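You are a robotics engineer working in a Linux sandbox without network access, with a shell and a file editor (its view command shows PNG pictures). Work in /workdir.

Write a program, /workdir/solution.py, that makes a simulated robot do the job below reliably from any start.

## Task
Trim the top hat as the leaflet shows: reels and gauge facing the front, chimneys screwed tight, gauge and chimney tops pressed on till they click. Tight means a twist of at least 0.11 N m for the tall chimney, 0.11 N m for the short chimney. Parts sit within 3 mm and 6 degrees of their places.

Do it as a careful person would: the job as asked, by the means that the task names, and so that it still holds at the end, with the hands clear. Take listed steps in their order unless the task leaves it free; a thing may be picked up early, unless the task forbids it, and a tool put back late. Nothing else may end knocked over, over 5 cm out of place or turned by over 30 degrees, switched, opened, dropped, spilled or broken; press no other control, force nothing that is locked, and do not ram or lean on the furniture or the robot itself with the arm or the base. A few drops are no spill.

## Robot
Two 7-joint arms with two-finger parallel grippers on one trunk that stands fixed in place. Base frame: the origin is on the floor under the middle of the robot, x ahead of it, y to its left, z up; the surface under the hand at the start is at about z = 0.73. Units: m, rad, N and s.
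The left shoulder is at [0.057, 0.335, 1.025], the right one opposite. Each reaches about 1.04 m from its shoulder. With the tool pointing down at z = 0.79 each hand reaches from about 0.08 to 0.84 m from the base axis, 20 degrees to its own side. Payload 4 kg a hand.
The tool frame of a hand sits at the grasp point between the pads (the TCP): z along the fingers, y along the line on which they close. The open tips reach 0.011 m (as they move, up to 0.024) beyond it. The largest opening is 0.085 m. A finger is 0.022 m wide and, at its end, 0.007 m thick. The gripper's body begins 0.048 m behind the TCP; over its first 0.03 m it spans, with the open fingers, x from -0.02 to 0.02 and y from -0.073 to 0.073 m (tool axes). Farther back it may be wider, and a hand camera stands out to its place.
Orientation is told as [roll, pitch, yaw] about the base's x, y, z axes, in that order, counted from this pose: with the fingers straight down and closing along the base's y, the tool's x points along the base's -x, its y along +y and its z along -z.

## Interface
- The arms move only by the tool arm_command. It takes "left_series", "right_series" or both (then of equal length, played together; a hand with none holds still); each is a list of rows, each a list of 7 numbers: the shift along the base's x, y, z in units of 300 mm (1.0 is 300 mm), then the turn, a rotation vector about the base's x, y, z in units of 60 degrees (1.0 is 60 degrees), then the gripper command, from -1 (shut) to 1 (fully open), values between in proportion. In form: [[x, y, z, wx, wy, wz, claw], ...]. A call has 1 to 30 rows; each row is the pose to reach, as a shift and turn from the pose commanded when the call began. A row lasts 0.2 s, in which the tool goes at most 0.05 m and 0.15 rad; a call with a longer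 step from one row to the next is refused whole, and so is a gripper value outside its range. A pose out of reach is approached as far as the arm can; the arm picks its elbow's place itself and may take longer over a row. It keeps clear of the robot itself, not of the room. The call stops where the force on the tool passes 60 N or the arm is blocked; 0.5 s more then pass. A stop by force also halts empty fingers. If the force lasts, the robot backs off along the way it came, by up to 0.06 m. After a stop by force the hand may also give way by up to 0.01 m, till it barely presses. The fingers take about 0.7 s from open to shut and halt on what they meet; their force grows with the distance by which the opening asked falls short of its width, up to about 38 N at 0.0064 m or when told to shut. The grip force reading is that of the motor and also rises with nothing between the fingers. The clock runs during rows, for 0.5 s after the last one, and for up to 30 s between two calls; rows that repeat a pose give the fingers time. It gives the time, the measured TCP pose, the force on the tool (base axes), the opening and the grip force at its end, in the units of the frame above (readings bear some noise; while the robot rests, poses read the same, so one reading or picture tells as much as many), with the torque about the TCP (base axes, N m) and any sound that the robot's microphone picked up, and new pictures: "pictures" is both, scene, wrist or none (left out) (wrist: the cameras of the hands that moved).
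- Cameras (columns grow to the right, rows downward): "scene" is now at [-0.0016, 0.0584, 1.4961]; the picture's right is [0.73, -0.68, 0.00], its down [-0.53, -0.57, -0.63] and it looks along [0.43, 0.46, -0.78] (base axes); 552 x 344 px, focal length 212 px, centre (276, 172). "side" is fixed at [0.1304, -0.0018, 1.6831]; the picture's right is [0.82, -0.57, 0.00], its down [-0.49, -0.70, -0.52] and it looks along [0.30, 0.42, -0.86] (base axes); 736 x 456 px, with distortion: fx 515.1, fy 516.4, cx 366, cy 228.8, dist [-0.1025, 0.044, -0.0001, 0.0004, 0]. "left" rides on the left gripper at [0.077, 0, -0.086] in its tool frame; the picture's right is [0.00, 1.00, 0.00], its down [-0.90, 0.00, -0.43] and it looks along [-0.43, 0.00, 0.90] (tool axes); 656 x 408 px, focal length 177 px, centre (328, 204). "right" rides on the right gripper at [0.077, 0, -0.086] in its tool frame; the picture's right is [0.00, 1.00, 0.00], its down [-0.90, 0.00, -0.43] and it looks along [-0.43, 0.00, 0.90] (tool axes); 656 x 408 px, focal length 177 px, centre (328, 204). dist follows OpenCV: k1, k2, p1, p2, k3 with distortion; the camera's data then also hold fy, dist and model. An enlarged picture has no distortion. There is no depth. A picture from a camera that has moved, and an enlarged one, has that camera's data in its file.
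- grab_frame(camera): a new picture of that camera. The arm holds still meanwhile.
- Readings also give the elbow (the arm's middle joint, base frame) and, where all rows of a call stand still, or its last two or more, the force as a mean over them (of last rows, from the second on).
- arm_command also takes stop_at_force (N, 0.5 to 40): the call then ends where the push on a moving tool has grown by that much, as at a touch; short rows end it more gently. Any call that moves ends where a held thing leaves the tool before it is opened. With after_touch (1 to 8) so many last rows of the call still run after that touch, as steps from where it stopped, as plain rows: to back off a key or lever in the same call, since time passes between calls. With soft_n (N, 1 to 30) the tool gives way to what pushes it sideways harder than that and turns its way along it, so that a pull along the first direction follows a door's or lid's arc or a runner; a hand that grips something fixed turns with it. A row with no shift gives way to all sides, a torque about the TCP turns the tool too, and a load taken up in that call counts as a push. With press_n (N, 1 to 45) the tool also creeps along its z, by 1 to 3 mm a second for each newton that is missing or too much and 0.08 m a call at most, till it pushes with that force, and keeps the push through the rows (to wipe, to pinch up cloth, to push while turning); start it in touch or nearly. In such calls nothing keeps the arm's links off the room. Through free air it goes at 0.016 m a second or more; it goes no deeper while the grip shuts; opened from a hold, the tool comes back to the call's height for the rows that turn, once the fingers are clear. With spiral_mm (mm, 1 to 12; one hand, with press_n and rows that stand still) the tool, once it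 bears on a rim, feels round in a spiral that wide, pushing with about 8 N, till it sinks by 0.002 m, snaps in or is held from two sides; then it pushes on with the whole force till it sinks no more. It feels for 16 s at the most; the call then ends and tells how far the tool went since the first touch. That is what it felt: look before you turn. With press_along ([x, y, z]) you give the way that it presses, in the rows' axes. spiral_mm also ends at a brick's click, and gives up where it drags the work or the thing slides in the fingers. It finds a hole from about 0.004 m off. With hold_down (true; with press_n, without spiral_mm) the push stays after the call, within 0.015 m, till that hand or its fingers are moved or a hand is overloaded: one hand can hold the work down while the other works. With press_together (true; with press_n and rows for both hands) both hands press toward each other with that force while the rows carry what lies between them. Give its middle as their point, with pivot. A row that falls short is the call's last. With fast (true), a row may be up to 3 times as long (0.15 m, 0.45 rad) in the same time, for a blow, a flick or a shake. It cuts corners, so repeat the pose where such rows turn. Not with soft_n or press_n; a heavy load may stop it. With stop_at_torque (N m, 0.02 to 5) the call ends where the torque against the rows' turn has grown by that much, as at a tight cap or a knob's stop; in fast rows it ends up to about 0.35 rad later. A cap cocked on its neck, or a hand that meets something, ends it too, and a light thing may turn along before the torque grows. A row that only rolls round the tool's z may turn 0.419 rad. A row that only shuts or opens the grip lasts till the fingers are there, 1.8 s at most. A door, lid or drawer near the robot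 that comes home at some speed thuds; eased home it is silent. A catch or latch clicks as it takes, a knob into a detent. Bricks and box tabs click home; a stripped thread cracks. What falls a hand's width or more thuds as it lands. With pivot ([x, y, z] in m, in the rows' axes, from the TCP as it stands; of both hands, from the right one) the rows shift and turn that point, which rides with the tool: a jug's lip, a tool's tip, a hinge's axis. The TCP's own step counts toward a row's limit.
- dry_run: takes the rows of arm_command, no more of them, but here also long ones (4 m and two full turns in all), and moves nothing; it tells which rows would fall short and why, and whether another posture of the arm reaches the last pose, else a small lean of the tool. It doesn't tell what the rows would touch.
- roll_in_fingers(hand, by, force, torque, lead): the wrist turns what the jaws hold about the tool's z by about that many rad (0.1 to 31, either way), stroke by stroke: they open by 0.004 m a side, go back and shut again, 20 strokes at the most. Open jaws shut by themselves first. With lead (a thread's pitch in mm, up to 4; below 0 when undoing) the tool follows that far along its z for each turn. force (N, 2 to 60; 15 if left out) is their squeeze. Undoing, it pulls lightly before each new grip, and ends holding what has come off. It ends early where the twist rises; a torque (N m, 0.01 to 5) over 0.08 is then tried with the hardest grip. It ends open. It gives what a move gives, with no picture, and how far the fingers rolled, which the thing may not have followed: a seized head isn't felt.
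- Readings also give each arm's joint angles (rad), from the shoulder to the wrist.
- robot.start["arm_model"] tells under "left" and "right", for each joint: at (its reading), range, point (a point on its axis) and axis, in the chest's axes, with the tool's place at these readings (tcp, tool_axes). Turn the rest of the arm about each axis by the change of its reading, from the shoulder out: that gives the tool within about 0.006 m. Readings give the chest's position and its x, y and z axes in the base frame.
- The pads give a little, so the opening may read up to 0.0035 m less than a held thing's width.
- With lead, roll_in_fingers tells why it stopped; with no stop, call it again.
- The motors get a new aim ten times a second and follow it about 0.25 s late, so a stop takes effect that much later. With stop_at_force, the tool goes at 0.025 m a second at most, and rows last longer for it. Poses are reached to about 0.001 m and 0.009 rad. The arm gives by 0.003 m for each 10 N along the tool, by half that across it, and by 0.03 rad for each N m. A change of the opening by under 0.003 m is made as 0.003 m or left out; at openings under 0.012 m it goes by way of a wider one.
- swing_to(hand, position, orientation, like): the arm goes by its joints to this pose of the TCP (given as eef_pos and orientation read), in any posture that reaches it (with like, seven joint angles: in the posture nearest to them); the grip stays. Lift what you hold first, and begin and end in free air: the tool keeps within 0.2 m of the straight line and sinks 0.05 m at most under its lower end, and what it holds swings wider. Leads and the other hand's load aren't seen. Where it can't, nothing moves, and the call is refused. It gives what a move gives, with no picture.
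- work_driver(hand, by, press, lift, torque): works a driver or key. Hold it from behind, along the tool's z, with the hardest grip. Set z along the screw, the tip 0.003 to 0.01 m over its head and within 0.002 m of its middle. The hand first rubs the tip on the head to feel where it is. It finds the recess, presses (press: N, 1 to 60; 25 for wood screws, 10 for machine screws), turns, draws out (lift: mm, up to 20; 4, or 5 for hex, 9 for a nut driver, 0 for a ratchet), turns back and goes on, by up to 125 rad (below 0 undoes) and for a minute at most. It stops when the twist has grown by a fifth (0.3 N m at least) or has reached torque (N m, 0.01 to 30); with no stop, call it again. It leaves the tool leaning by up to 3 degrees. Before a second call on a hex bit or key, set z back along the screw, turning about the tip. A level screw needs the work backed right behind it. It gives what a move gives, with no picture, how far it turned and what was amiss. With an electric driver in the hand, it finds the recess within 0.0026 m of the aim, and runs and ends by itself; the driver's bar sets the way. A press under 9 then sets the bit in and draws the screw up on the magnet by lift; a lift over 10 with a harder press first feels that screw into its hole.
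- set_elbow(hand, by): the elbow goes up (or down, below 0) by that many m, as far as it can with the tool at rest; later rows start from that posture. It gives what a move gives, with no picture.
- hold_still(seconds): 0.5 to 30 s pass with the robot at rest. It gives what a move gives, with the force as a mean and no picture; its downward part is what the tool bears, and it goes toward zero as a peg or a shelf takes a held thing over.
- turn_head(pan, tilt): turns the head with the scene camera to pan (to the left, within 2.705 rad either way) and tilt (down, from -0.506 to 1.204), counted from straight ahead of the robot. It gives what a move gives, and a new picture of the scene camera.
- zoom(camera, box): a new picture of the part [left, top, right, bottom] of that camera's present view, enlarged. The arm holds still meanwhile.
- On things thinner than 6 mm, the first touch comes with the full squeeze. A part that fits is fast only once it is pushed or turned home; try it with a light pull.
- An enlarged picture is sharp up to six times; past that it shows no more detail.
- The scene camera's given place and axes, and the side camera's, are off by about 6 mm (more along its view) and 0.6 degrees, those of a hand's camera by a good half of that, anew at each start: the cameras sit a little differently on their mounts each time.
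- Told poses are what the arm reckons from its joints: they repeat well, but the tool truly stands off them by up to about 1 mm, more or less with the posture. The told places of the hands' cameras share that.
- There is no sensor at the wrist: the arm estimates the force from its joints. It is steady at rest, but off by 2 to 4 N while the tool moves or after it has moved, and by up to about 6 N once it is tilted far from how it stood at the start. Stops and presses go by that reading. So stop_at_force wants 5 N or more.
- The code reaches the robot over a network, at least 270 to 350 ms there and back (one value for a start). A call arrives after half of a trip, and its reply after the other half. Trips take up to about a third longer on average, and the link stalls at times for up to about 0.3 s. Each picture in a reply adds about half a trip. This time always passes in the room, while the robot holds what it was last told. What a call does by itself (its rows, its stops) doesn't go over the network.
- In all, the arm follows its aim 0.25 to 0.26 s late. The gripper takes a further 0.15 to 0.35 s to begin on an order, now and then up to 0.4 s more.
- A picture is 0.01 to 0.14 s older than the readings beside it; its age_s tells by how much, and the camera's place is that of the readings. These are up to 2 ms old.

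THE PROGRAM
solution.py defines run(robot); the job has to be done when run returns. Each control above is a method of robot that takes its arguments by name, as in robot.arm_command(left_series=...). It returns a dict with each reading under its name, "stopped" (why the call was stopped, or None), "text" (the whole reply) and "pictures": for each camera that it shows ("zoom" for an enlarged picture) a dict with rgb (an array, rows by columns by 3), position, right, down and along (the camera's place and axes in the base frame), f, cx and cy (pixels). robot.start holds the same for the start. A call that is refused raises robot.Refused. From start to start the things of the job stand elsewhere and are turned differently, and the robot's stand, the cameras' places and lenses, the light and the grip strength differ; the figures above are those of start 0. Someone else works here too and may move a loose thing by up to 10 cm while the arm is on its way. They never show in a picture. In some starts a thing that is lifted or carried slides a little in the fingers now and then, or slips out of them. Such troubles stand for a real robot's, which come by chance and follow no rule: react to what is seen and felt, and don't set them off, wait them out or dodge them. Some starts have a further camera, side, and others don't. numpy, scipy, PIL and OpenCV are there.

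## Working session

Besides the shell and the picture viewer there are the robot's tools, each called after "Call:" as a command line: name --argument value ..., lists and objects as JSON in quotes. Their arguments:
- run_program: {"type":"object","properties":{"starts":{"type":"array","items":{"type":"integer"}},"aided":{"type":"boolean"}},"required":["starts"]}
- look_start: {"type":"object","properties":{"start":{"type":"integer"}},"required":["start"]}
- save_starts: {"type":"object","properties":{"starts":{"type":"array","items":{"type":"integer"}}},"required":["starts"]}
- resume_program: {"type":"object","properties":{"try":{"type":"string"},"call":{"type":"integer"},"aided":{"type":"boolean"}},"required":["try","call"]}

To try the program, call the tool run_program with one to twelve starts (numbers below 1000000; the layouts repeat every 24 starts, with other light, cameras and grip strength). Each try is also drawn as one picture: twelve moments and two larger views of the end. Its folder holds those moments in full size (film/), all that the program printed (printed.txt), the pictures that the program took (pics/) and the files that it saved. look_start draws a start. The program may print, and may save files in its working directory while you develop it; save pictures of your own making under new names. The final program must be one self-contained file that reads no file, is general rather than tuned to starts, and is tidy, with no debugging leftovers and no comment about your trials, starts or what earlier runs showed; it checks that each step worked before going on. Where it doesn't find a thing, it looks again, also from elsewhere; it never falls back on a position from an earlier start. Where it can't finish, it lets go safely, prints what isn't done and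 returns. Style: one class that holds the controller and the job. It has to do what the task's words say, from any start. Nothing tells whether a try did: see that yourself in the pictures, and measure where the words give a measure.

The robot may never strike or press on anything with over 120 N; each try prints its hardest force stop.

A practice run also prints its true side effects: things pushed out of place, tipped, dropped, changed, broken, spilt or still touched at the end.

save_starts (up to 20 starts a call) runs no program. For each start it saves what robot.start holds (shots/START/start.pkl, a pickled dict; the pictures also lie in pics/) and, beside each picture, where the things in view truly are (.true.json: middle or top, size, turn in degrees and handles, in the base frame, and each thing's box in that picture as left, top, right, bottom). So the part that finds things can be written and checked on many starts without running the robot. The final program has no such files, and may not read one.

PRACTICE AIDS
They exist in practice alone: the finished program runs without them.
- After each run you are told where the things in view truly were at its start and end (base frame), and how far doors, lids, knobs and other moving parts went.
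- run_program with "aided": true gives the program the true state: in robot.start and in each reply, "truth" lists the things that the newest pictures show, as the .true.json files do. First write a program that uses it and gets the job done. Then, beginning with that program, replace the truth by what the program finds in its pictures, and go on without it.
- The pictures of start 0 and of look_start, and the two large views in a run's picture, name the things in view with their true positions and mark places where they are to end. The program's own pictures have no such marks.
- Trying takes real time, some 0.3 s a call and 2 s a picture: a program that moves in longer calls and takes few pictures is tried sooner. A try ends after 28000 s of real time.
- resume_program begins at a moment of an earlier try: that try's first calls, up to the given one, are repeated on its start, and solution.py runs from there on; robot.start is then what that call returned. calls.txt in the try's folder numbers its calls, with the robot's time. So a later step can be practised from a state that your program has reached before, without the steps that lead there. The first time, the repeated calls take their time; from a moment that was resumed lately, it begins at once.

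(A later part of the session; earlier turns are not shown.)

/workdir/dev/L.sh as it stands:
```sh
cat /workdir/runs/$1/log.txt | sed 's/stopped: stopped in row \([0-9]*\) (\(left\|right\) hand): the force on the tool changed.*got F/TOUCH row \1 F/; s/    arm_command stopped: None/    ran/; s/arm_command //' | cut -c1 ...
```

Call:
run_program --starts '[16,17,18,19,20,21,22,23]'

```text
start 16: the program ran to its end; ended at 2084 s after 729 calls; force stops 0; side effects: none; picture: runs/050_start16/film.png
truly, at the start (base frame, m): felt top hat middle [0.4, 0.6, 0.794], turned -90.0 degrees; leather hatband middle [0.439, 0.943, 0.756], turned -97.0 degrees; red thread reel middle [0.265, 0.341, 0.757], turned -108.0 degrees; yellow thread reel middle [0.275, 0.45, 0.757], turned -90.0 degrees; green thread reel middle [0.28, 0.27, 0.757], turned -90.0 degrees; blue thread reel middle [0.275, 0.39, 0.757], turned -90.0 degrees; purple thread reel middle [0.335, 0.295, 0.757], turned -90.0 degrees; copper feather middle [0.525, 0.345, 0.8], turned -90.0 degrees; copper feather middle [0.525, 0.285, 0.8], turned -90.0 degrees; crown plate middle [0.265, 0.178, 0.748], turned -79.0 degrees; tall chimney middle [0.46, 0.275, 0.773], turned -90.0 degrees; cone cowl middle [0.396, 0.218, 0.751], turned 38.0 degrees; short chimney middle [0.395, 0.275, 0.762], turned -90.0 degrees; ball whistle middle [0.207, 0.335, 0.743], turned -179.0 degrees; steam gauge middle [0.52, 0.42, 0.769], turned -90.0 degrees; grey project board middle [0.4, 0.6, 0.746], turned -90.0 degrees
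truly, at the end (base frame, m): felt top hat middle [0.403, 0.6, 0.794], turned -90.0 degrees; leather hatband middle [0.389, 0.601, 0.76], turned -87.0 degrees; red thread reel middle [0.33, 0.687, 0.764], turned -8.0 degrees; yellow thread reel middle [0.3, 0.646, 0.764], turned -8.0 degrees; green thread reel middle [0.291, 0.596, 0.764], turned 77.0 degrees; blue thread reel middle [0.304, 0.547, 0.764], turned 59.0 degrees; purple thread reel middle [0.338, 0.509, 0.764], turned 38.0 degrees; copper feather middle [0.532, 0.367, 0.761], turned 162.0 degrees; copper feather middle [0.525, 0.285, 0.8], turned -76.0 degrees; crown plate middle [0.398, 0.601, 0.84], turned -90.0 degrees; tall chimney middle [0.419, 0.634, 0.867], turned 155.0 degrees; cone cowl middle [0.419, 0.634, 0.903], turned 41.0 degrees; short chimney middle [0.419, 0.566, 0.856], turned 159.0 degrees; ball whistle middle [0.419, 0.566, 0.882], turned -13.0 degrees; steam gauge middle [0.376, 0.601, 0.863], turned -89.0 degrees; grey project board middle [0.4, 0.6, 0.746], turned -90.0 degrees
Stopped: the right feather is nowhere to be seen.
Not done: right feather, left feather.
real 5456 s, sim 2084 s, pictures 239

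start 17: the program ran to its end; ended at 1462 s after 650 calls; force stops 0; side effects: none; picture: runs/050_start17/film.png
truly, at the start (base frame, m): felt top hat middle [0.742, 0.035, 0.794], turned -135.0 degrees; leather hatband middle [0.987, 0.316, 0.756], turned -126.0 degrees; red thread reel middle [0.463, -0.067, 0.757], turned -135.0 degrees; yellow thread reel middle [0.548, 0.018, 0.757], turned -135.0 degrees; green thread reel middle [0.424, -0.113, 0.757], turned -135.0 degrees; blue thread reel middle [0.506, -0.025, 0.757], turned -135.0 degrees; purple thread reel middle [0.481, -0.134, 0.757], turned -135.0 degrees; copper feather middle [0.65, -0.233, 0.8], turned -135.0 degrees; copper feather middle [0.608, -0.276, 0.8], turned -135.0 degrees; crown plate middle [0.602, -0.142, 0.748], turned -135.0 degrees; tall chimney middle [0.555, -0.237, 0.773], turned -135.0 degrees; cone cowl middle [0.474, 0.025, 0.742], turned 140.0 degrees; short chimney middle [0.509, -0.215, 0.752], turned 119.0 degrees; ball whistle middle [0.557, -0.069, 0.752], turned -68.0 degrees; steam gauge middle [0.7, -0.177, 0.769], turned -135.0 degrees; grey project board middle [0.742, 0.035, 0.746], turned -135.0 degrees
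truly, at the end (base frame, m): felt top hat middle [0.754, 0.033, 0.794], turned -127.0 degrees; leather hatband middle [0.741, 0.042, 0.76], turned -129.0 degrees; red thread reel middle [0.753, 0.146, 0.764], turned -128.0 degrees; yellow thread reel middle [0.704, 0.136, 0.764], turned -138.0 degrees; green thread reel middle [0.664, 0.104, 0.764], turned -83.0 degrees; blue thread reel middle [0.642, 0.058, 0.764], turned -66.0 degrees; purple thread reel middle [0.642, 0.007, 0.764], turned -41.0 degrees; copper feather middle [0.752, -0.068, 0.809], turned 179.0 degrees; copper feather middle [0.851, 0.057, 0.809], turned -76.0 degrees; crown plate middle [0.752, 0.036, 0.84], turned -127.0 degrees; tall chimney middle [0.788, 0.05, 0.868], turned -49.0 degrees; cone cowl middle [0.788, 0.05, 0.904], turned 148.0 degrees; short chimney middle [0.746, -0.004, 0.857], turned 48.0 degrees; ball whistle middle [0.746, -0.004, 0.883], turned -66.0 degrees; steam gauge middle [0.735, 0.049, 0.864], turned -127.0 degrees
The hat is trimmed.
real 3931 s, sim 1462 s, pictures 171

start 18: the program ran to its end; ended at 1474 s after 650 calls; force stops 0; side effects: none; picture: runs/050_start18/film.png
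truly, at the start (base frame, m): felt top hat middle [0.778, 0.0, 0.794], turned -135.0 degrees; leather hatband middle [0.994, 0.243, 0.756], turned -105.0 degrees; red thread reel middle [0.498, -0.103, 0.757], turned -135.0 degrees; yellow thread reel middle [0.551, -0.023, 0.757], turned 103.0 degrees; green thread reel middle [0.46, -0.149, 0.757], turned -135.0 degrees; blue thread reel middle [0.521, -0.06, 0.757], turned -148.0 degrees; purple thread reel middle [0.516, -0.17, 0.757], turned -135.0 degrees; copper feather middle [0.686, -0.269, 0.8], turned -135.0 degrees; copper feather middle [0.643, -0.311, 0.8], turned -135.0 degrees; crown plate middle [0.637, -0.178, 0.748], turned -135.0 degrees; tall chimney middle [0.59, -0.246, 0.752], turned 133.0 degrees; cone cowl middle [0.614, 0.093, 0.742], turned 79.0 degrees; short chimney middle [0.544, -0.226, 0.762], turned -135.0 degrees; ball whistle middle [0.484, -0.294, 0.752], turned -176.0 degrees; steam gauge middle [0.735, -0.212, 0.769], turned -135.0 degrees; grey project board middle [0.778, 0.0, 0.746], turned -135.0 degrees
truly, at the end (base frame, m): felt top hat middle [0.781, -0.009, 0.793], turned -130.0 degrees; leather hatband middle [0.769, 0.001, 0.76], turned -131.0 degrees; red thread reel middle [0.785, 0.104, 0.764], turned -102.0 degrees; yellow thread reel middle [0.735, 0.096, 0.764], turned 111.0 degrees; green thread reel middle [0.694, 0.066, 0.764], turned -69.0 degrees; blue thread reel middle [0.67, 0.021, 0.764], turned -88.0 degrees; purple thread reel middle [0.668, -0.03, 0.764], turned -35.0 degrees; copper feather middle [0.879, 0.011, 0.809], turned 104.0 degrees; copper feather middle [0.774, -0.11, 0.809], turned 177.0 degrees; crown plate middle [0.779,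 -0.007, 0.839], turned -130.0 degrees; tall chimney middle [0.815, 0.007, 0.867], turned 54.0 degrees; cone cowl middle [0.815, 0.007, 0.903], turned 112.0 degrees; short chimney middle [0.772, -0.045, 0.856], turned 68.0 degrees; ball whistle middle [0.772, -0.045, 0.882], turned 143.0 degrees; steam gauge middle [0.762, 0.008, 0.863], turned -133.0 degrees
The hat is trimmed.
real 4201 s, sim 1474 s, pictures 182

start 19: the program ran to its end; ended at 1054 s after 485 calls; force stops 0; side effects: none; picture: runs/050_start19/film.png
truly, at the start (base frame, m): felt top hat middle [0.778, 0.212, 0.794], turned -135.0 degrees; leather hatband middle [1.004, 0.484, 0.756], turned -53.0 degrees; red thread reel middle [0.499, 0.11, 0.757], turned -135.0 degrees; yellow thread reel middle [0.583, 0.194, 0.757], turned -135.0 degrees; green thread reel middle [0.46, 0.064, 0.757], turned -135.0 degrees; blue thread reel middle [0.547, 0.138, 0.757], turned 96.0 degrees; purple thread reel middle [0.534, 0.05, 0.757], turned -79.0 degrees; copper feather middle [0.686, -0.057, 0.8], turned -135.0 degrees; copper feather middle [0.643, -0.099, 0.8], turned -135.0 degrees; crown plate middle [0.662, 0.044, 0.748], turned -50.0 degrees; tall chimney middle [0.59, -0.06, 0.773], turned -135.0 degrees; cone cowl middle [0.59, 0.28, 0.742], turned 51.0 degrees; short chimney middle [0.544, -0.014, 0.762], turned -135.0 degrees; ball whistle middle [0.538, -0.145, 0.752], turned -39.0 degrees; steam gauge middle [0.735, 0.0, 0.769], turned -135.0 degrees; grey project board middle [0.778, 0.212, 0.746], turned -135.0 degrees
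truly, at the end (base frame, m): felt top hat middle [0.791, 0.207, 0.794], turned -132.0 degrees; leather hatband middle [0.781, 0.217, 0.76], turned -132.0 degrees; red thread reel middle [0.799, 0.32, 0.764], turned -118.0 degrees; yellow thread reel middle [0.748, 0.312, 0.764], turned -157.0 degrees; green thread reel middle [0.707, 0.283, 0.764], turned -102.0 degrees; blue thread reel middle [0.682, 0.238, 0.764], turned 144.0 degrees; purple thread reel middle [0.68, 0.188, 0.764], turned -9.0 degrees; copper feather middle [0.891, 0.225, 0.809], turned 100.0 degrees; copper feather middle [0.784, 0.106, 0.809], turned 176.0 degrees; crown plate middle [0.789, 0.209, 0.84], turned -132.0 degrees; tall chimney middle [0.825, 0.221, 0.868], turned -74.0 degrees; cone cowl middle [0.825, 0.221, 0.904], turned 69.0 degrees; short chimney middle [0.78, 0.171, 0.857], turned -102.0 degrees; ball whistle middle [0.78, 0.171, 0.883], turned -8.0 degrees; steam gauge middle [0.772, 0.224, 0.864], turned -131.0 degrees
The hat is trimmed.
real 2845 s, sim 1053 s, pictures 128

start 20: the program ran to its end; ended at 1336 s after 585 calls; force stops 0; side effects: none; picture: runs/050_start20/film.png
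truly, at the start (base frame, m): felt top hat middle [0.742, -0.036, 0.794], turned -135.0 degrees; leather hatband middle [0.92, 0.195, 0.756], turned -118.0 degrees; red thread reel middle [0.462, -0.151, 0.757], turned -17.0 degrees; yellow thread reel middle [0.548, -0.053, 0.757], turned -135.0 degrees; green thread reel middle [0.424, -0.184, 0.757], turned -135.0 degrees; blue thread reel middle [0.506, -0.096, 0.757], turned -135.0 degrees; purple thread reel middle [0.489, -0.191, 0.757], turned 27.0 degrees; copper feather middle [0.65, -0.304, 0.8], turned -135.0 degrees; copper feather middle [0.608, -0.347, 0.8], turned -135.0 degrees; crown plate middle [0.468, -0.348, 0.748], turned -145.0 degrees; tall chimney middle [0.555, -0.308, 0.773], turned -135.0 degrees; cone cowl middle [0.355, -0.171, 0.742], turned 133.0 degrees; short chimney middle [0.509, -0.262, 0.762], turned -135.0 degrees; ball whistle middle [0.568, -0.416, 0.752], turned -160.0 degrees; steam gauge middle [0.7, -0.248, 0.769], turned -135.0 degrees
truly, at the end (base frame, m): felt top hat middle [0.738, -0.044, 0.793], turned -122.0 degrees; leather hatband middle [0.726, -0.037, 0.76], turned -123.0 degrees; red thread reel middle [0.727, 0.068, 0.764], turned -14.0 degrees; yellow thread reel middle [0.679, 0.052, 0.764], turned -135.0 degrees; green thread reel middle [0.642, 0.016, 0.764], turned -84.0 degrees; blue thread reel middle [0.625, -0.032, 0.764], turned -58.0 degrees; purple thread reel middle [0.631, -0.082, 0.764], turned 122.0 degrees; copper feather middle [0.833, -0.012, 0.809], turned 112.0 degrees; copper feather middle [0.748, -0.146, 0.809], turned -173.0 degrees; crown plate middle [0.735, -0.043, 0.839], turned -122.0 degrees; tall chimney middle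 [0.77, -0.024, 0.867], turned 80.0 degrees; cone cowl middle [0.77, -0.024, 0.903], turned 113.0 degrees; short chimney middle [0.733, -0.082, 0.856], turned 131.0 degrees; ball whistle middle [0.733, -0.082, 0.882], turned 171.0 degrees; steam gauge middle [0.716, -0.031, 0.863], turned -122.0 degrees
The hat is trimmed.
real 3857 s, sim 1336 s, pictures 157

start 21: the program ran to its end; ended at 1178 s after 459 calls; force stops 0; side effects: none; picture: runs/050_start21/film.png
truly, at the start (base frame, m): felt top hat middle [0.384, 0.602, 0.794], turned -91.0 degrees; leather hatband middle [0.319, 0.903, 0.756], turned 65.0 degrees; red thread reel middle [0.256, 0.334, 0.757], turned -91.0 degrees; yellow thread reel middle [0.257, 0.454, 0.757], turned -91.0 degrees; green thread reel middle [0.26, 0.274, 0.757], turned -91.0 degrees; blue thread reel middle [0.27, 0.397, 0.757], turned -3.0 degrees; purple thread reel middle [0.299, 0.317, 0.757], turned 75.0 degrees; copper feather middle [0.506, 0.346, 0.8], turned -91.0 degrees; copper feather middle [0.505, 0.286, 0.8], turned -91.0 degrees; crown plate middle [0.407, 0.377, 0.748], turned -91.0 degrees; tall chimney middle [0.434, 0.287, 0.752], turned -41.0 degrees; cone cowl middle [0.502, 0.202, 0.751], turned -42.0 degrees; short chimney middle [0.375, 0.278, 0.762], turned -91.0 degrees; ball whistle middle [0.251, 0.175, 0.752], turned -120.0 degrees; steam gauge middle [0.502, 0.421, 0.769], turned -91.0 degrees; grey project board middle [0.384, 0.602, 0.746], turned -91.0 degrees
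truly, at the end (base frame, m): felt top hat middle [0.381, 0.602, 0.794], turned -96.0 degrees; leather hatband middle [0.365, 0.603, 0.76], turned -96.0 degrees; red thread reel middle [0.319, 0.697, 0.764], turned 39.0 degrees; yellow thread reel middle [0.283, 0.661, 0.764], turned -3.0 degrees; green thread reel middle [0.267, 0.612, 0.764], turned 69.0 degrees; blue thread reel middle [0.273, 0.562, 0.764], turned 119.0 degrees; purple thread reel middle [0.301, 0.519, 0.764], turned -119.0 degrees; copper feather middle [0.45, 0.675, 0.809], turned 136.0 degrees; copper feather middle [0.434, 0.516, 0.809], turned 32.0 degrees; crown plate middle [0.378, 0.602, 0.84], turned -96.0 degrees; tall chimney middle [0.401, 0.634, 0.868], turned 97.0 degrees; cone cowl middle [0.401, 0.634, 0.904], turned 41.0 degrees; short chimney middle [0.393, 0.566, 0.857], turned -41.0 degrees; ball whistle middle [0.393, 0.566, 0.883], turned 53.0 degrees; steam gauge middle [0.356, 0.604, 0.864], turned -97.0 degrees; grey project board middle [0.383, 0.602, 0.746], turned -91.0 degrees
The hat is trimmed.
real 3205 s, sim 1178 s, pictures 134

start 22: the program ran to its end; ended at 1369 s after 629 calls; force stops 0; side effects: none; picture: runs/050_start22/film.png
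truly, at the start (base frame, m): felt top hat middle [0.775, 0.079, 0.794], turned -136.0 degrees; leather hatband middle [1.051, 0.334, 0.756], turned -171.0 degrees; red thread reel middle [0.495, -0.02, 0.757], turned -136.0 degrees; yellow thread reel middle [0.581, 0.064, 0.757], turned -136.0 degrees; green thread reel middle [0.448, -0.053, 0.757], turned -134.0 degrees; blue thread reel middle [0.538, 0.022, 0.757], turned -136.0 degrees; purple thread reel middle [0.512, -0.087, 0.757], turned -136.0 degrees; copper feather middle [0.68, -0.188, 0.8], turned -136.0 degrees; copper feather middle [0.637, -0.23, 0.8], turned -136.0 degrees; crown plate middle [0.632, -0.096, 0.748], turned -136.0 degrees; tall chimney middle [0.584, -0.191, 0.773], turned -136.0 degrees; cone cowl middle [0.541, -0.227, 0.751], turned -139.0 degrees; short chimney middle [0.528, -0.14, 0.752], turned 76.0 degrees; ball whistle middle [0.412, -0.085, 0.752], turned 71.0 degrees; steam gauge middle [0.73, -0.132, 0.769], turned -136.0 degrees
truly, at the end (base frame, m): felt top hat middle [0.786, 0.076, 0.793], turned -134.0 degrees; leather hatband middle [0.774, 0.086, 0.76], turned -133.0 degrees; red thread reel middle [0.794, 0.189, 0.764], turned -109.0 degrees; yellow thread reel middle [0.744, 0.182, 0.764], turned -146.0 degrees; green thread reel middle [0.702, 0.154, 0.764], turned -100.0 degrees; blue thread reel middle [0.676, 0.11, 0.764], turned -91.0 degrees; purple thread reel middle [0.672, 0.059, 0.764], turned -50.0 degrees; copper feather middle [0.884, 0.092, 0.809], turned -82.0 degrees; copper feather middle [0.775, -0.025, 0.809], turned 175.0 degrees; crown plate middle [0.784, 0.078, 0.839], turned -134.0 degrees; tall chimney middle [0.821, 0.089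, 0.867], turned 76.0 degrees; cone cowl middle [0.821, 0.089, 0.903], turned -122.0 degrees; short chimney middle [0.774, 0.04, 0.856], turned 40.0 degrees; ball whistle middle [0.774, 0.04, 0.882], turned 119.0 degrees; steam gauge middle [0.768, 0.094, 0.863], turned -132.0 degrees
The hat is trimmed.
real 4217 s, sim 1369 s, pictures 173

start 23: the program ran to its end; ended at 1171 s after 337 calls; force stops 0; side effects: none; picture: runs/050_start23/film.png
truly, at the start (base frame, m): felt top hat middle [0.778, -0.071, 0.794], turned -135.0 degrees; leather hatband middle [1.022, 0.189, 0.756], turned -136.0 degrees; red thread reel middle [0.476, -0.175, 0.757], turned -47.0 degrees; yellow thread reel middle [0.583, -0.089, 0.757], turned -135.0 degrees; green thread reel middle [0.46, -0.219, 0.757], turned -135.0 degrees; blue thread reel middle [0.541, -0.131, 0.757], turned -135.0 degrees; purple thread reel middle [0.516, -0.241, 0.757], turned -135.0 degrees; copper feather middle [0.686, -0.34, 0.8], turned -135.0 degrees; copper feather middle [0.643, -0.382, 0.8], turned -135.0 degrees; crown plate middle [0.724, -0.471, 0.739], turned 161.0 degrees; tall chimney middle [0.59, -0.343, 0.773], turned -135.0 degrees; cone cowl middle [0.513, -0.395, 0.751], turned 87.0 degrees; short chimney middle [0.534, -0.293, 0.752], turned 65.0 degrees; ball whistle middle [0.383, -0.214, 0.743], turned 88.0 degrees; steam gauge middle [0.735, -0.283, 0.769], turned -135.0 degrees
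truly, at the end (base frame, m): felt top hat middle [0.778, -0.071, 0.794], turned -135.0 degrees; leather hatband middle [0.769, -0.059, 0.76], turned -136.0 degrees; red thread reel middle [0.794, 0.043, 0.764], turned -37.0 degrees; yellow thread reel middle [0.744, 0.038, 0.764], turned -147.0 degrees; green thread reel middle [0.7, 0.011, 0.764], turned -100.0 degrees; blue thread reel middle [0.673, -0.032, 0.764], turned -74.0 degrees; purple thread reel middle [0.667, -0.082, 0.764], turned -43.0 degrees; copper feather middle [0.686, -0.34, 0.8], turned -135.0 degrees; copper feather middle [0.643, -0.382, 0.8], turned -135.0 degrees; crown plate middle [0.622, -0.119, 0.771], turned -140.0 degrees; tall chimney middle [0.59, -0.343, 0.773], turned -135.0 degrees; cone cowl middle [0.513, -0.395, 0.751], turned 87.0 degrees; short chimney middle [0.534, -0.293, 0.752], turned 65.0 degrees; ball whistle middle [0.383, -0.214, 0.743], turned 88.0 degrees; steam gauge middle [0.735, -0.283, 0.769], turned -135.0 degrees
Stopped: the plate is nowhere to be seen.
Not done: plate, short chimney, tall chimney, cone, ball, gauge, right feather, left feather.
real 2310 s, sim 1171 s, pictures 138
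```

```bash
cd /workdir; ls; sh dev/L.sh 050_start16 220 | tail -120
```

```text
dev
pics
runs
shots
solution.py
src
src_bak27
src_bak32
src_bak38
src_bak39
src_bak40
src_bak41
src_bak43
src_bak46
src_bak50
start0
[486|1314]   put: above goal [ 0.5 -0.2 -0.7]
[489|1316]   locate v159 plate True 0.62 0.62 0.91 moved [0.4 0.3 0. ] -0.3 err 
[489|1316]   seating v159 gauge True 0.68 0.68 0.41 
[489|1316] PRESS gauge
[491|1321]   locate v160 gauge True 0.53 0.53 0.25 moved [-0.1  0.1  0. ] 0.1 err 
[503|1339]     ran F [-6.9 -3.9 53. ] ['heard: snap']
[504|1342]   pressed lean 0 True
[504|1342] BRING right feather
[504|1342] PLAN right feather left lean 0/0 w 2.4  0.1s
[506|1345]   locate v161 right feather True 0.73 0.73 0.70 moved [-0.4  2.8  0. ] 0.2 err 
[509|1351]   grip 2.7
[510|1351]   ref v162  None
[513|1358]   inhand v163 SLID [ 5.7 10.5  1.9] None
[514|1358]   locate v164 band True 0.50 0.50 0.63 moved [1.4 0.5 0. ] -1.6 err 
[514|1358]   home_in True 0.67 [ 0.2 -0.   0. ]
[516|1373]     TOUCH row 8 F [0.2 0.  1.2] 
[517|1374]     TOUCH row 3 F [ 0.  -0.3  0.7] 
[518|1376]     TOUCH row 3 F [ 0.9 -0.8  0.9] 
[521|1379]   inhand v165 SLID [-0.7 -0.7 -0.6] None
[522|1379]   locate v166 band True 0.53 0.55 0.58 moved [1.6 1.1 0. ] 1.1 err 
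[522|1379]   home_in True 0.69 [1.2 1.6 0. ]
[524|1395]     TOUCH row 8 F [ 0.2 -1.   0.2] 
[525|1397]     TOUCH row 3 F [-0.1 -1.3  0.6] 
[526|1398]     TOUCH row 3 F [ 0.3 -1.7  1.3] 
[528|1400]   inhand v167 SLID [-5.9  1.  -4. ] None
[530|1414]     TOUCH row 7 F [-0.6  0.   1.3] 
[531|1416]     TOUCH row 3 F [-1.1 -1.   1.2] 
[532|1417]     TOUCH row 3 F [-0.1 -1.4  0.5] 
[534|1419]   inhand v168 SLID [-1.9 -2.1  2.8] None
[536|1432]     TOUCH row 7 F [-0.2 -0.8  0.2] 
[537|1434]     TOUCH row 4 F [-0.2 -1.2  0.8] 
[538|1436]     TOUCH row 3 F [ 0.1 -1.4  1.2] 
[540|1437]   inhand v169 SLID [-1.3 -0.7  0.7] None
[542|1451]     TOUCH row 6 F [ 0.5 -2.   0.5] 
[543|1452]     TOUCH row 3 F [ 1.4 -0.7  0.1] 
[544|1454]     TOUCH row 3 F [-0.4 -0.5 -0.4] 
[547|1457]   inhand v170 SLID [-2.9  0.5 -1.7] None
[548|1457]   locate v171 band True 0.45 0.50 0.60 moved [ 0.3 -1.8  0. ] 2.8 err 
[548|1457]   home_in True 0.69 [-0.5 -0.2  0. ]
[550|1472]     TOUCH row 6 F [ 0.2 -1.2  1.2] 
[551|1474]     TOUCH row 3 F [ 0.1 -1.2  1.2] 
[552|1475]     TOUCH row 3 F [-0.8 -1.6  1.3] 
[554|1476]   inhand v172 SLID [-2.5  0.3 -2.5] None
[556|1491]     TOUCH row 7 F [ 0.7 -1.2  1.2] 
[557|1492]     TOUCH row 3 F [-0.1 -1.3  0.8] 
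[558|1494]     TOUCH row 3 F [-0.1 -1.6  0.4] 
[560|1495]   inhand v173 SLID [-6.3  1.7 -7.1] None
[562|1511]     TOUCH row 8 F [ 0.4 -0.7  2.7] 
[563|1512]     TOUCH row 3 F [ 1.5 -1.4  2.1] 
[564|1514]     TOUCH row 3 F [ 1.6 -2.1  0.9] 
[565|1516] TROUBLE the right feather won't go onto its place
[567|1518]   inhand v174 SLID [-5.3 -0.6 -4.1] None
[568|1518]   locate v175 second feather holder True 0.89 0.89 moved [ 0.8 -4.4  0. ] 0.0 err 
[568|1518]   home_in True 0.89 [-0. -0.  0.]
[570|1534]     TOUCH row 7 F [ 2.4 -1.7  1.7] 
[571|1535]     TOUCH row 3 F [ 1.5 -1.7  1. ] 
[572|1537]     TOUCH row 3 F [ 2.  -1.8  0.5] 
[575|1540]   inhand v176  None
[576|1540]   locate v177 second feather holder True 0.86 0.86 moved [0.3 1.9 0. ] 0.0 err 
[576|1540]   home_in True 0.86 [0. 0. 0.]
[578|1556]     TOUCH row 8 F [ 0.6 -0.2  1. ] 
[579|1558]     TOUCH row 3 F [ 1.2 -0.4  0.8] 
[580|1559]     TOUCH row 3 F [ 1.1 -1.   0.7] 
[582|1560]   inhand v178  None
[584|1574]     TOUCH row 8 F [ 0.8 -1.1  0. ] 
[585|1576]     TOUCH row 3 F [ 2.  -0.8  0.1] 
[586|1577]     TOUCH row 4 F [ 1.2 -1.2  0.6] 
[588|1578]   inhand v179  None
[590|1593]     TOUCH row 8 F [ 1.8 -0.5  0.5] 
[591|1595]     TOUCH row 3 F [ 1.1 -1.   0.5] 
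[592|1596]     TOUCH row 3 F [ 0.5 -1.3 -0.4] 
[594|1598]   inhand v180  None
[596|1613]     TOUCH row 8 F [ 0.2 -1.5  1. ] 
[597|1614]     TOUCH row 3 F [ 0.5 -2.5  0.8] 
[598|1616]     TOUCH row 4 F [ 0.1 -2.   1.2] 
[601|1619]   inhand v181  None
[602|1619]   locate v182 second feather holder True 0.87 0.87 moved [-0.4 -1.4  0. ] 0.0 err 
[602|1619]   home_in True 0.87 [-0. -0.  0.]
[604|1635]     TOUCH row 8 F [1.1 0.3 0. ] 
[605|1636]     TOUCH row 3 F [ 1.3 -0.1  0.8] 
[606|1638]     TOUCH row 3 F [ 2.  -0.8 -0.7] 
[608|1639]   inhand v183  None
[610|1653]     TOUCH row 9 F [ 1.1 -0.5  0.8] 
[611|1654]     TOUCH row 4 F [ 0.6 -0.9  1.1] 
[612|1656]     TOUCH row 4 F [ 0.  -0.7  1.6] 
[614|1658]   inhand v184  None
[616|1671]     TOUCH row 9 F [ 1.2 -0.8  0.2] 
[617|1672]     TOUCH row 3 F [ 0.9 -0.9  0.7] 
[618|1674]     TOUCH row 3 F [ 0.7 -0.2  1.1] 
[618|1674]   put: above goal [ 1.1 -1.7  5.6]
[620|1676] BRING right feather
[620|1676] PLAN right feather left lean 0/0 w 2.4  0.1s
[622|1682]   locate v185 right feather False 0.34 0.32 moved [0. 0. 0.] 0.0 err 
[624|1686]   locate v186 hat True 0.58 0.58 0.62 moved [1.3 2.1 0. ] 0.3 err 
[624|1686]   REVIEW False 0.58 0.58 0.62 board [0. 0. 0.]
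[625|1692] TROUBLE the right feather isn't where it was
[625|1692] BRING right feather
[631|1701] round 187 189 left [255. 127.] ['right feather']
[635|1723] close 190 191 left [170. 153.] ['right feather']
[652|1746] round 192 203 left [ 130. -110.] ['right feather']
[656|1771] round 204 205 left [-320.    0.] ['right feather']
[660|1790] round 206 207 left [ 290. -150.] ['right feather']
[664|1810] close 208 209 left [ 385. -200.] ['right feather']
[669|1827] close 210 211 left [ 422. -225.] ['right feather']
[673|1843] close 212 213 left [ 164. -201.] ['right feather']
[678|1859] round 214 215 left [  60. -160.] ['right feather']
[682|1872] round 216 217 left [310. 240.] ['right feather']
[686|1885] round 218 219 left [420.   0.] ['right feather']
[691|1908] round 220 221 left [230.  30.] ['right feather']
[695|1926] round 222 223 left [-160. -150.] ['right feather']
[699|1940] round 224 225 left [-380. -120.] ['right feather']
[703|1956] round 226 227 left [-320.  200.] ['right feather']
[708|1978] round 228 229 left [ 520. -130.] ['right feather']
[712|1996] round 230 231 left [520. 200.] ['right feather']
[716|2014] round 232 233 left [ 0. 60.] ['right feather']
[720|2028] round 234 235 left [330. 420.] ['right feather']
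[724|2050] round 236 237 left [-520.   60.] ['right feather']
[728|2070] round 238 239 left [-330.  400.] ['right feather']
[728|2070]   ok missing ['right feather']
[728|2070] TROUBLE the right feather is nowhere to be seen
```

```bash
cd /workdir; sh dev/L.sh 050_start23 220 | tail -90; wc -l src/*
```

```text
[126|373]   home_in True 0.64 [ 0.2 -0.1  0. ]
[128|381]   put: above goal [0.2 0.5 0.3]
[131|384]   locate v53 band True 0.52 0.52 0.53 moved [ 0.  -0.1  0. ] 0.0 err 
[131|384]   seating v53 blue reel True 0.79 0.79 0.68 
[131|384] BRING purple reel
[131|384] PLAN purple reel left lean 15/15 w 27.5  1.8s
[133|389]   locate v54 purple reel True 0.87 0.87 moved [2.2 1.7 0. ] -0.0 err 
[136|395]   grip 26.7
[137|395]   ref v55 SLID [ 0.7  0.2 -0. ] None
[140|401]   inhand v56  None
[141|401]   locate v57 band True 0.55 0.55 0.61 moved [0.1 0.1 0. ] -0.1 err 
[141|401]   home_in True 0.62 [ 0.1 -0.1  0. ]
[143|409]   put: above goal [-0.  -0.3  0.4]
[146|412]   locate v58 band True 0.54 0.54 0.52 moved [ 0.2 -0.6  0. ] -1.3 err 
[146|412]   seating v58 purple reel True 0.77 0.81 0.68 
[146|412] BRING plate
[146|412] PLAN plate right lean 10/10 w 20.0  0.2s
[148|421] swing left [-1.84  0.48 -1.84  1.67  0.46  1.61  0.04] psi 43
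[150|425]   locate v59 plate True 0.80 0.80 moved [1.  0.5 0. ] 0.2 err 
[153|432]   grip 19.2
[154|432]   ref v60  None
[157|440]   inhand v61  None
[158|440]   locate v62 hat True 0.57 0.58 0.34 moved [-1.3 -0.7  0. ] 1.3 err 
[158|440]   home_in False 0.34 [0. 0. 0.]
[160|453]     TOUCH row 6 F [ 0.   1.5 -0.2] 
[161|455]     TOUCH row 4 F [0.8 1.4 0.3] 
[162|456]     TOUCH row 4 F [0.1 1.4 2.2] 
[165|459]   inhand v63  None
[166|459]   locate v64 hat True 0.56 0.56 0.30 moved [-0.1  0.1  0. ] -0.2 err 
[166|459]   home_in False 0.30 [0. 0. 0.]
[168|471]     TOUCH row 6 F [0.2 2.2 1.6] 
[169|473]     TOUCH row 4 F [1.7 1.4 0.5] 
[170|475]     TOUCH row 5 F [2.1 1.3 0.9] 
[172|476]   inhand v65 SLID [ 1.  -1.4  0.6] None
[174|487]     TOUCH row 5 F [0.9 1.5 0.3] 
[176|488]   inhand v66  None
[178|498]     TOUCH row 5 F [0.  1.3 2.2] 
[180|500]   inhand v67  None
[182|510]     TOUCH row 5 F [1.3 1.3 1.1] 
[185|513]   inhand v68  None
[186|513]   locate v69 hat True 0.58 0.57 0.33 moved [ 1.  -1.8  0. ] 0.3 err 
[186|513]   home_in False 0.33 [0. 0. 0.]
[188|525]     TOUCH row 8 F [1.1 0.6 1.4] 
[189|526]     TOUCH row 3 F [1.6 1.2 2.3] 
[190|528]     TOUCH row 2 F [-0.8  0.6  0. ] 
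[192|529]   inhand v70  None
[194|539]     TOUCH row 5 F [ 0.4 -0.3  0.1] 
[196|541]   inhand v71  None
[198|552]     TOUCH row 6 F [0.  2.1 1.1] 
[199|553] TROUBLE the plate won't go onto its place
[201|558]   inhand v72  None
[203|569]   put: above goal [ 0.3  0.3 -0.4]
[205|572] BRING plate
[205|572] PLAN plate right lean 10/10 w 20.0  0.1s
[207|573]   locate v73 plate True 0.80 0.80 moved [1.  0.7 0. ] 3.5 err 
[210|579]   grip 19.2
[211|579]   ref v74  None
[213|585]     stopped: stopped in row 13 (right hand): the held thing left the tool; the commanded pose is now the measured one F [0.5 1.2 0.4] 
[213|585] TROUBLE the plate slipped out of the fingers
[213|585] BRING plate
[219|594] round 75 77 right [ 79. -79.] ['plate']
[234|631] round 78 89 right [ 130. -110.] ['plate']
[238|663] round 90 91 right [-320.    0.] ['plate']
[242|690] round 92 93 right [ 290. -150.] ['plate']
[246|710] close 94 95 right [ 326. -217.] ['plate']
[250|722] round 96 97 right [  60. -160.] ['plate']
[255|747] round 98 99 right [310. 240.] ['plate']
[259|766] round 100 101 right [420.   0.] ['plate']
[263|786] close 102 103 right [450. -89.] ['plate']
[267|803] round 104 105 right [230.  30.] ['plate']
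[271|822] round 106 107 right [-160. -150.] ['plate']
[276|843] round 108 109 left [-380. -120.] ['plate']
[280|865] close 110 111 left [-444.    8.] ['plate']
[284|887] close 112 113 left [-375. -142.] ['plate']
[288|910] close 114 115 left [-443.  -27.] ['plate']
[292|932] close 116 117 left [-402. -115.] ['plate']
[296|956] close 118 119 left [-402.  -82.] ['plate']
[300|972] round 120 121 left [-320.  200.] ['plate']
[305|1001] round 122 123 right [ 520. -130.] ['plate']
[309|1024] close 124 125 right [ 471. -216.] ['plate']
[313|1036] close 126 127 right [ 586. -148.] ['plate']
[317|1050] round 128 129 right [520. 200.] ['plate']
[321|1074] round 130 131 right [-0. 60.] ['plate']
[325|1092] round 132 133 right [330. 420.] ['plate']
[330|1120] round 134 135 left [-520.   60.] ['plate']
[334|1146] close 136 137 left [-411.  106.] ['plate']
[336|1160] TROUBLE no place to look from
[336|1160] round 138 138 left [-330.  400.] ['plate']
[336|1160]   ok missing ['plate']
[336|1160] TROUBLE the plate is nowhere to be seen
    93 src/s1_geom.py
   179 src/s2_solid.py
   110 src/s3_kit.py
   132 src/s4_motion.py
   226 src/s5_see.py
   226 src/s6_find.py
  1080 src/s7_job.py
  2046 total
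```

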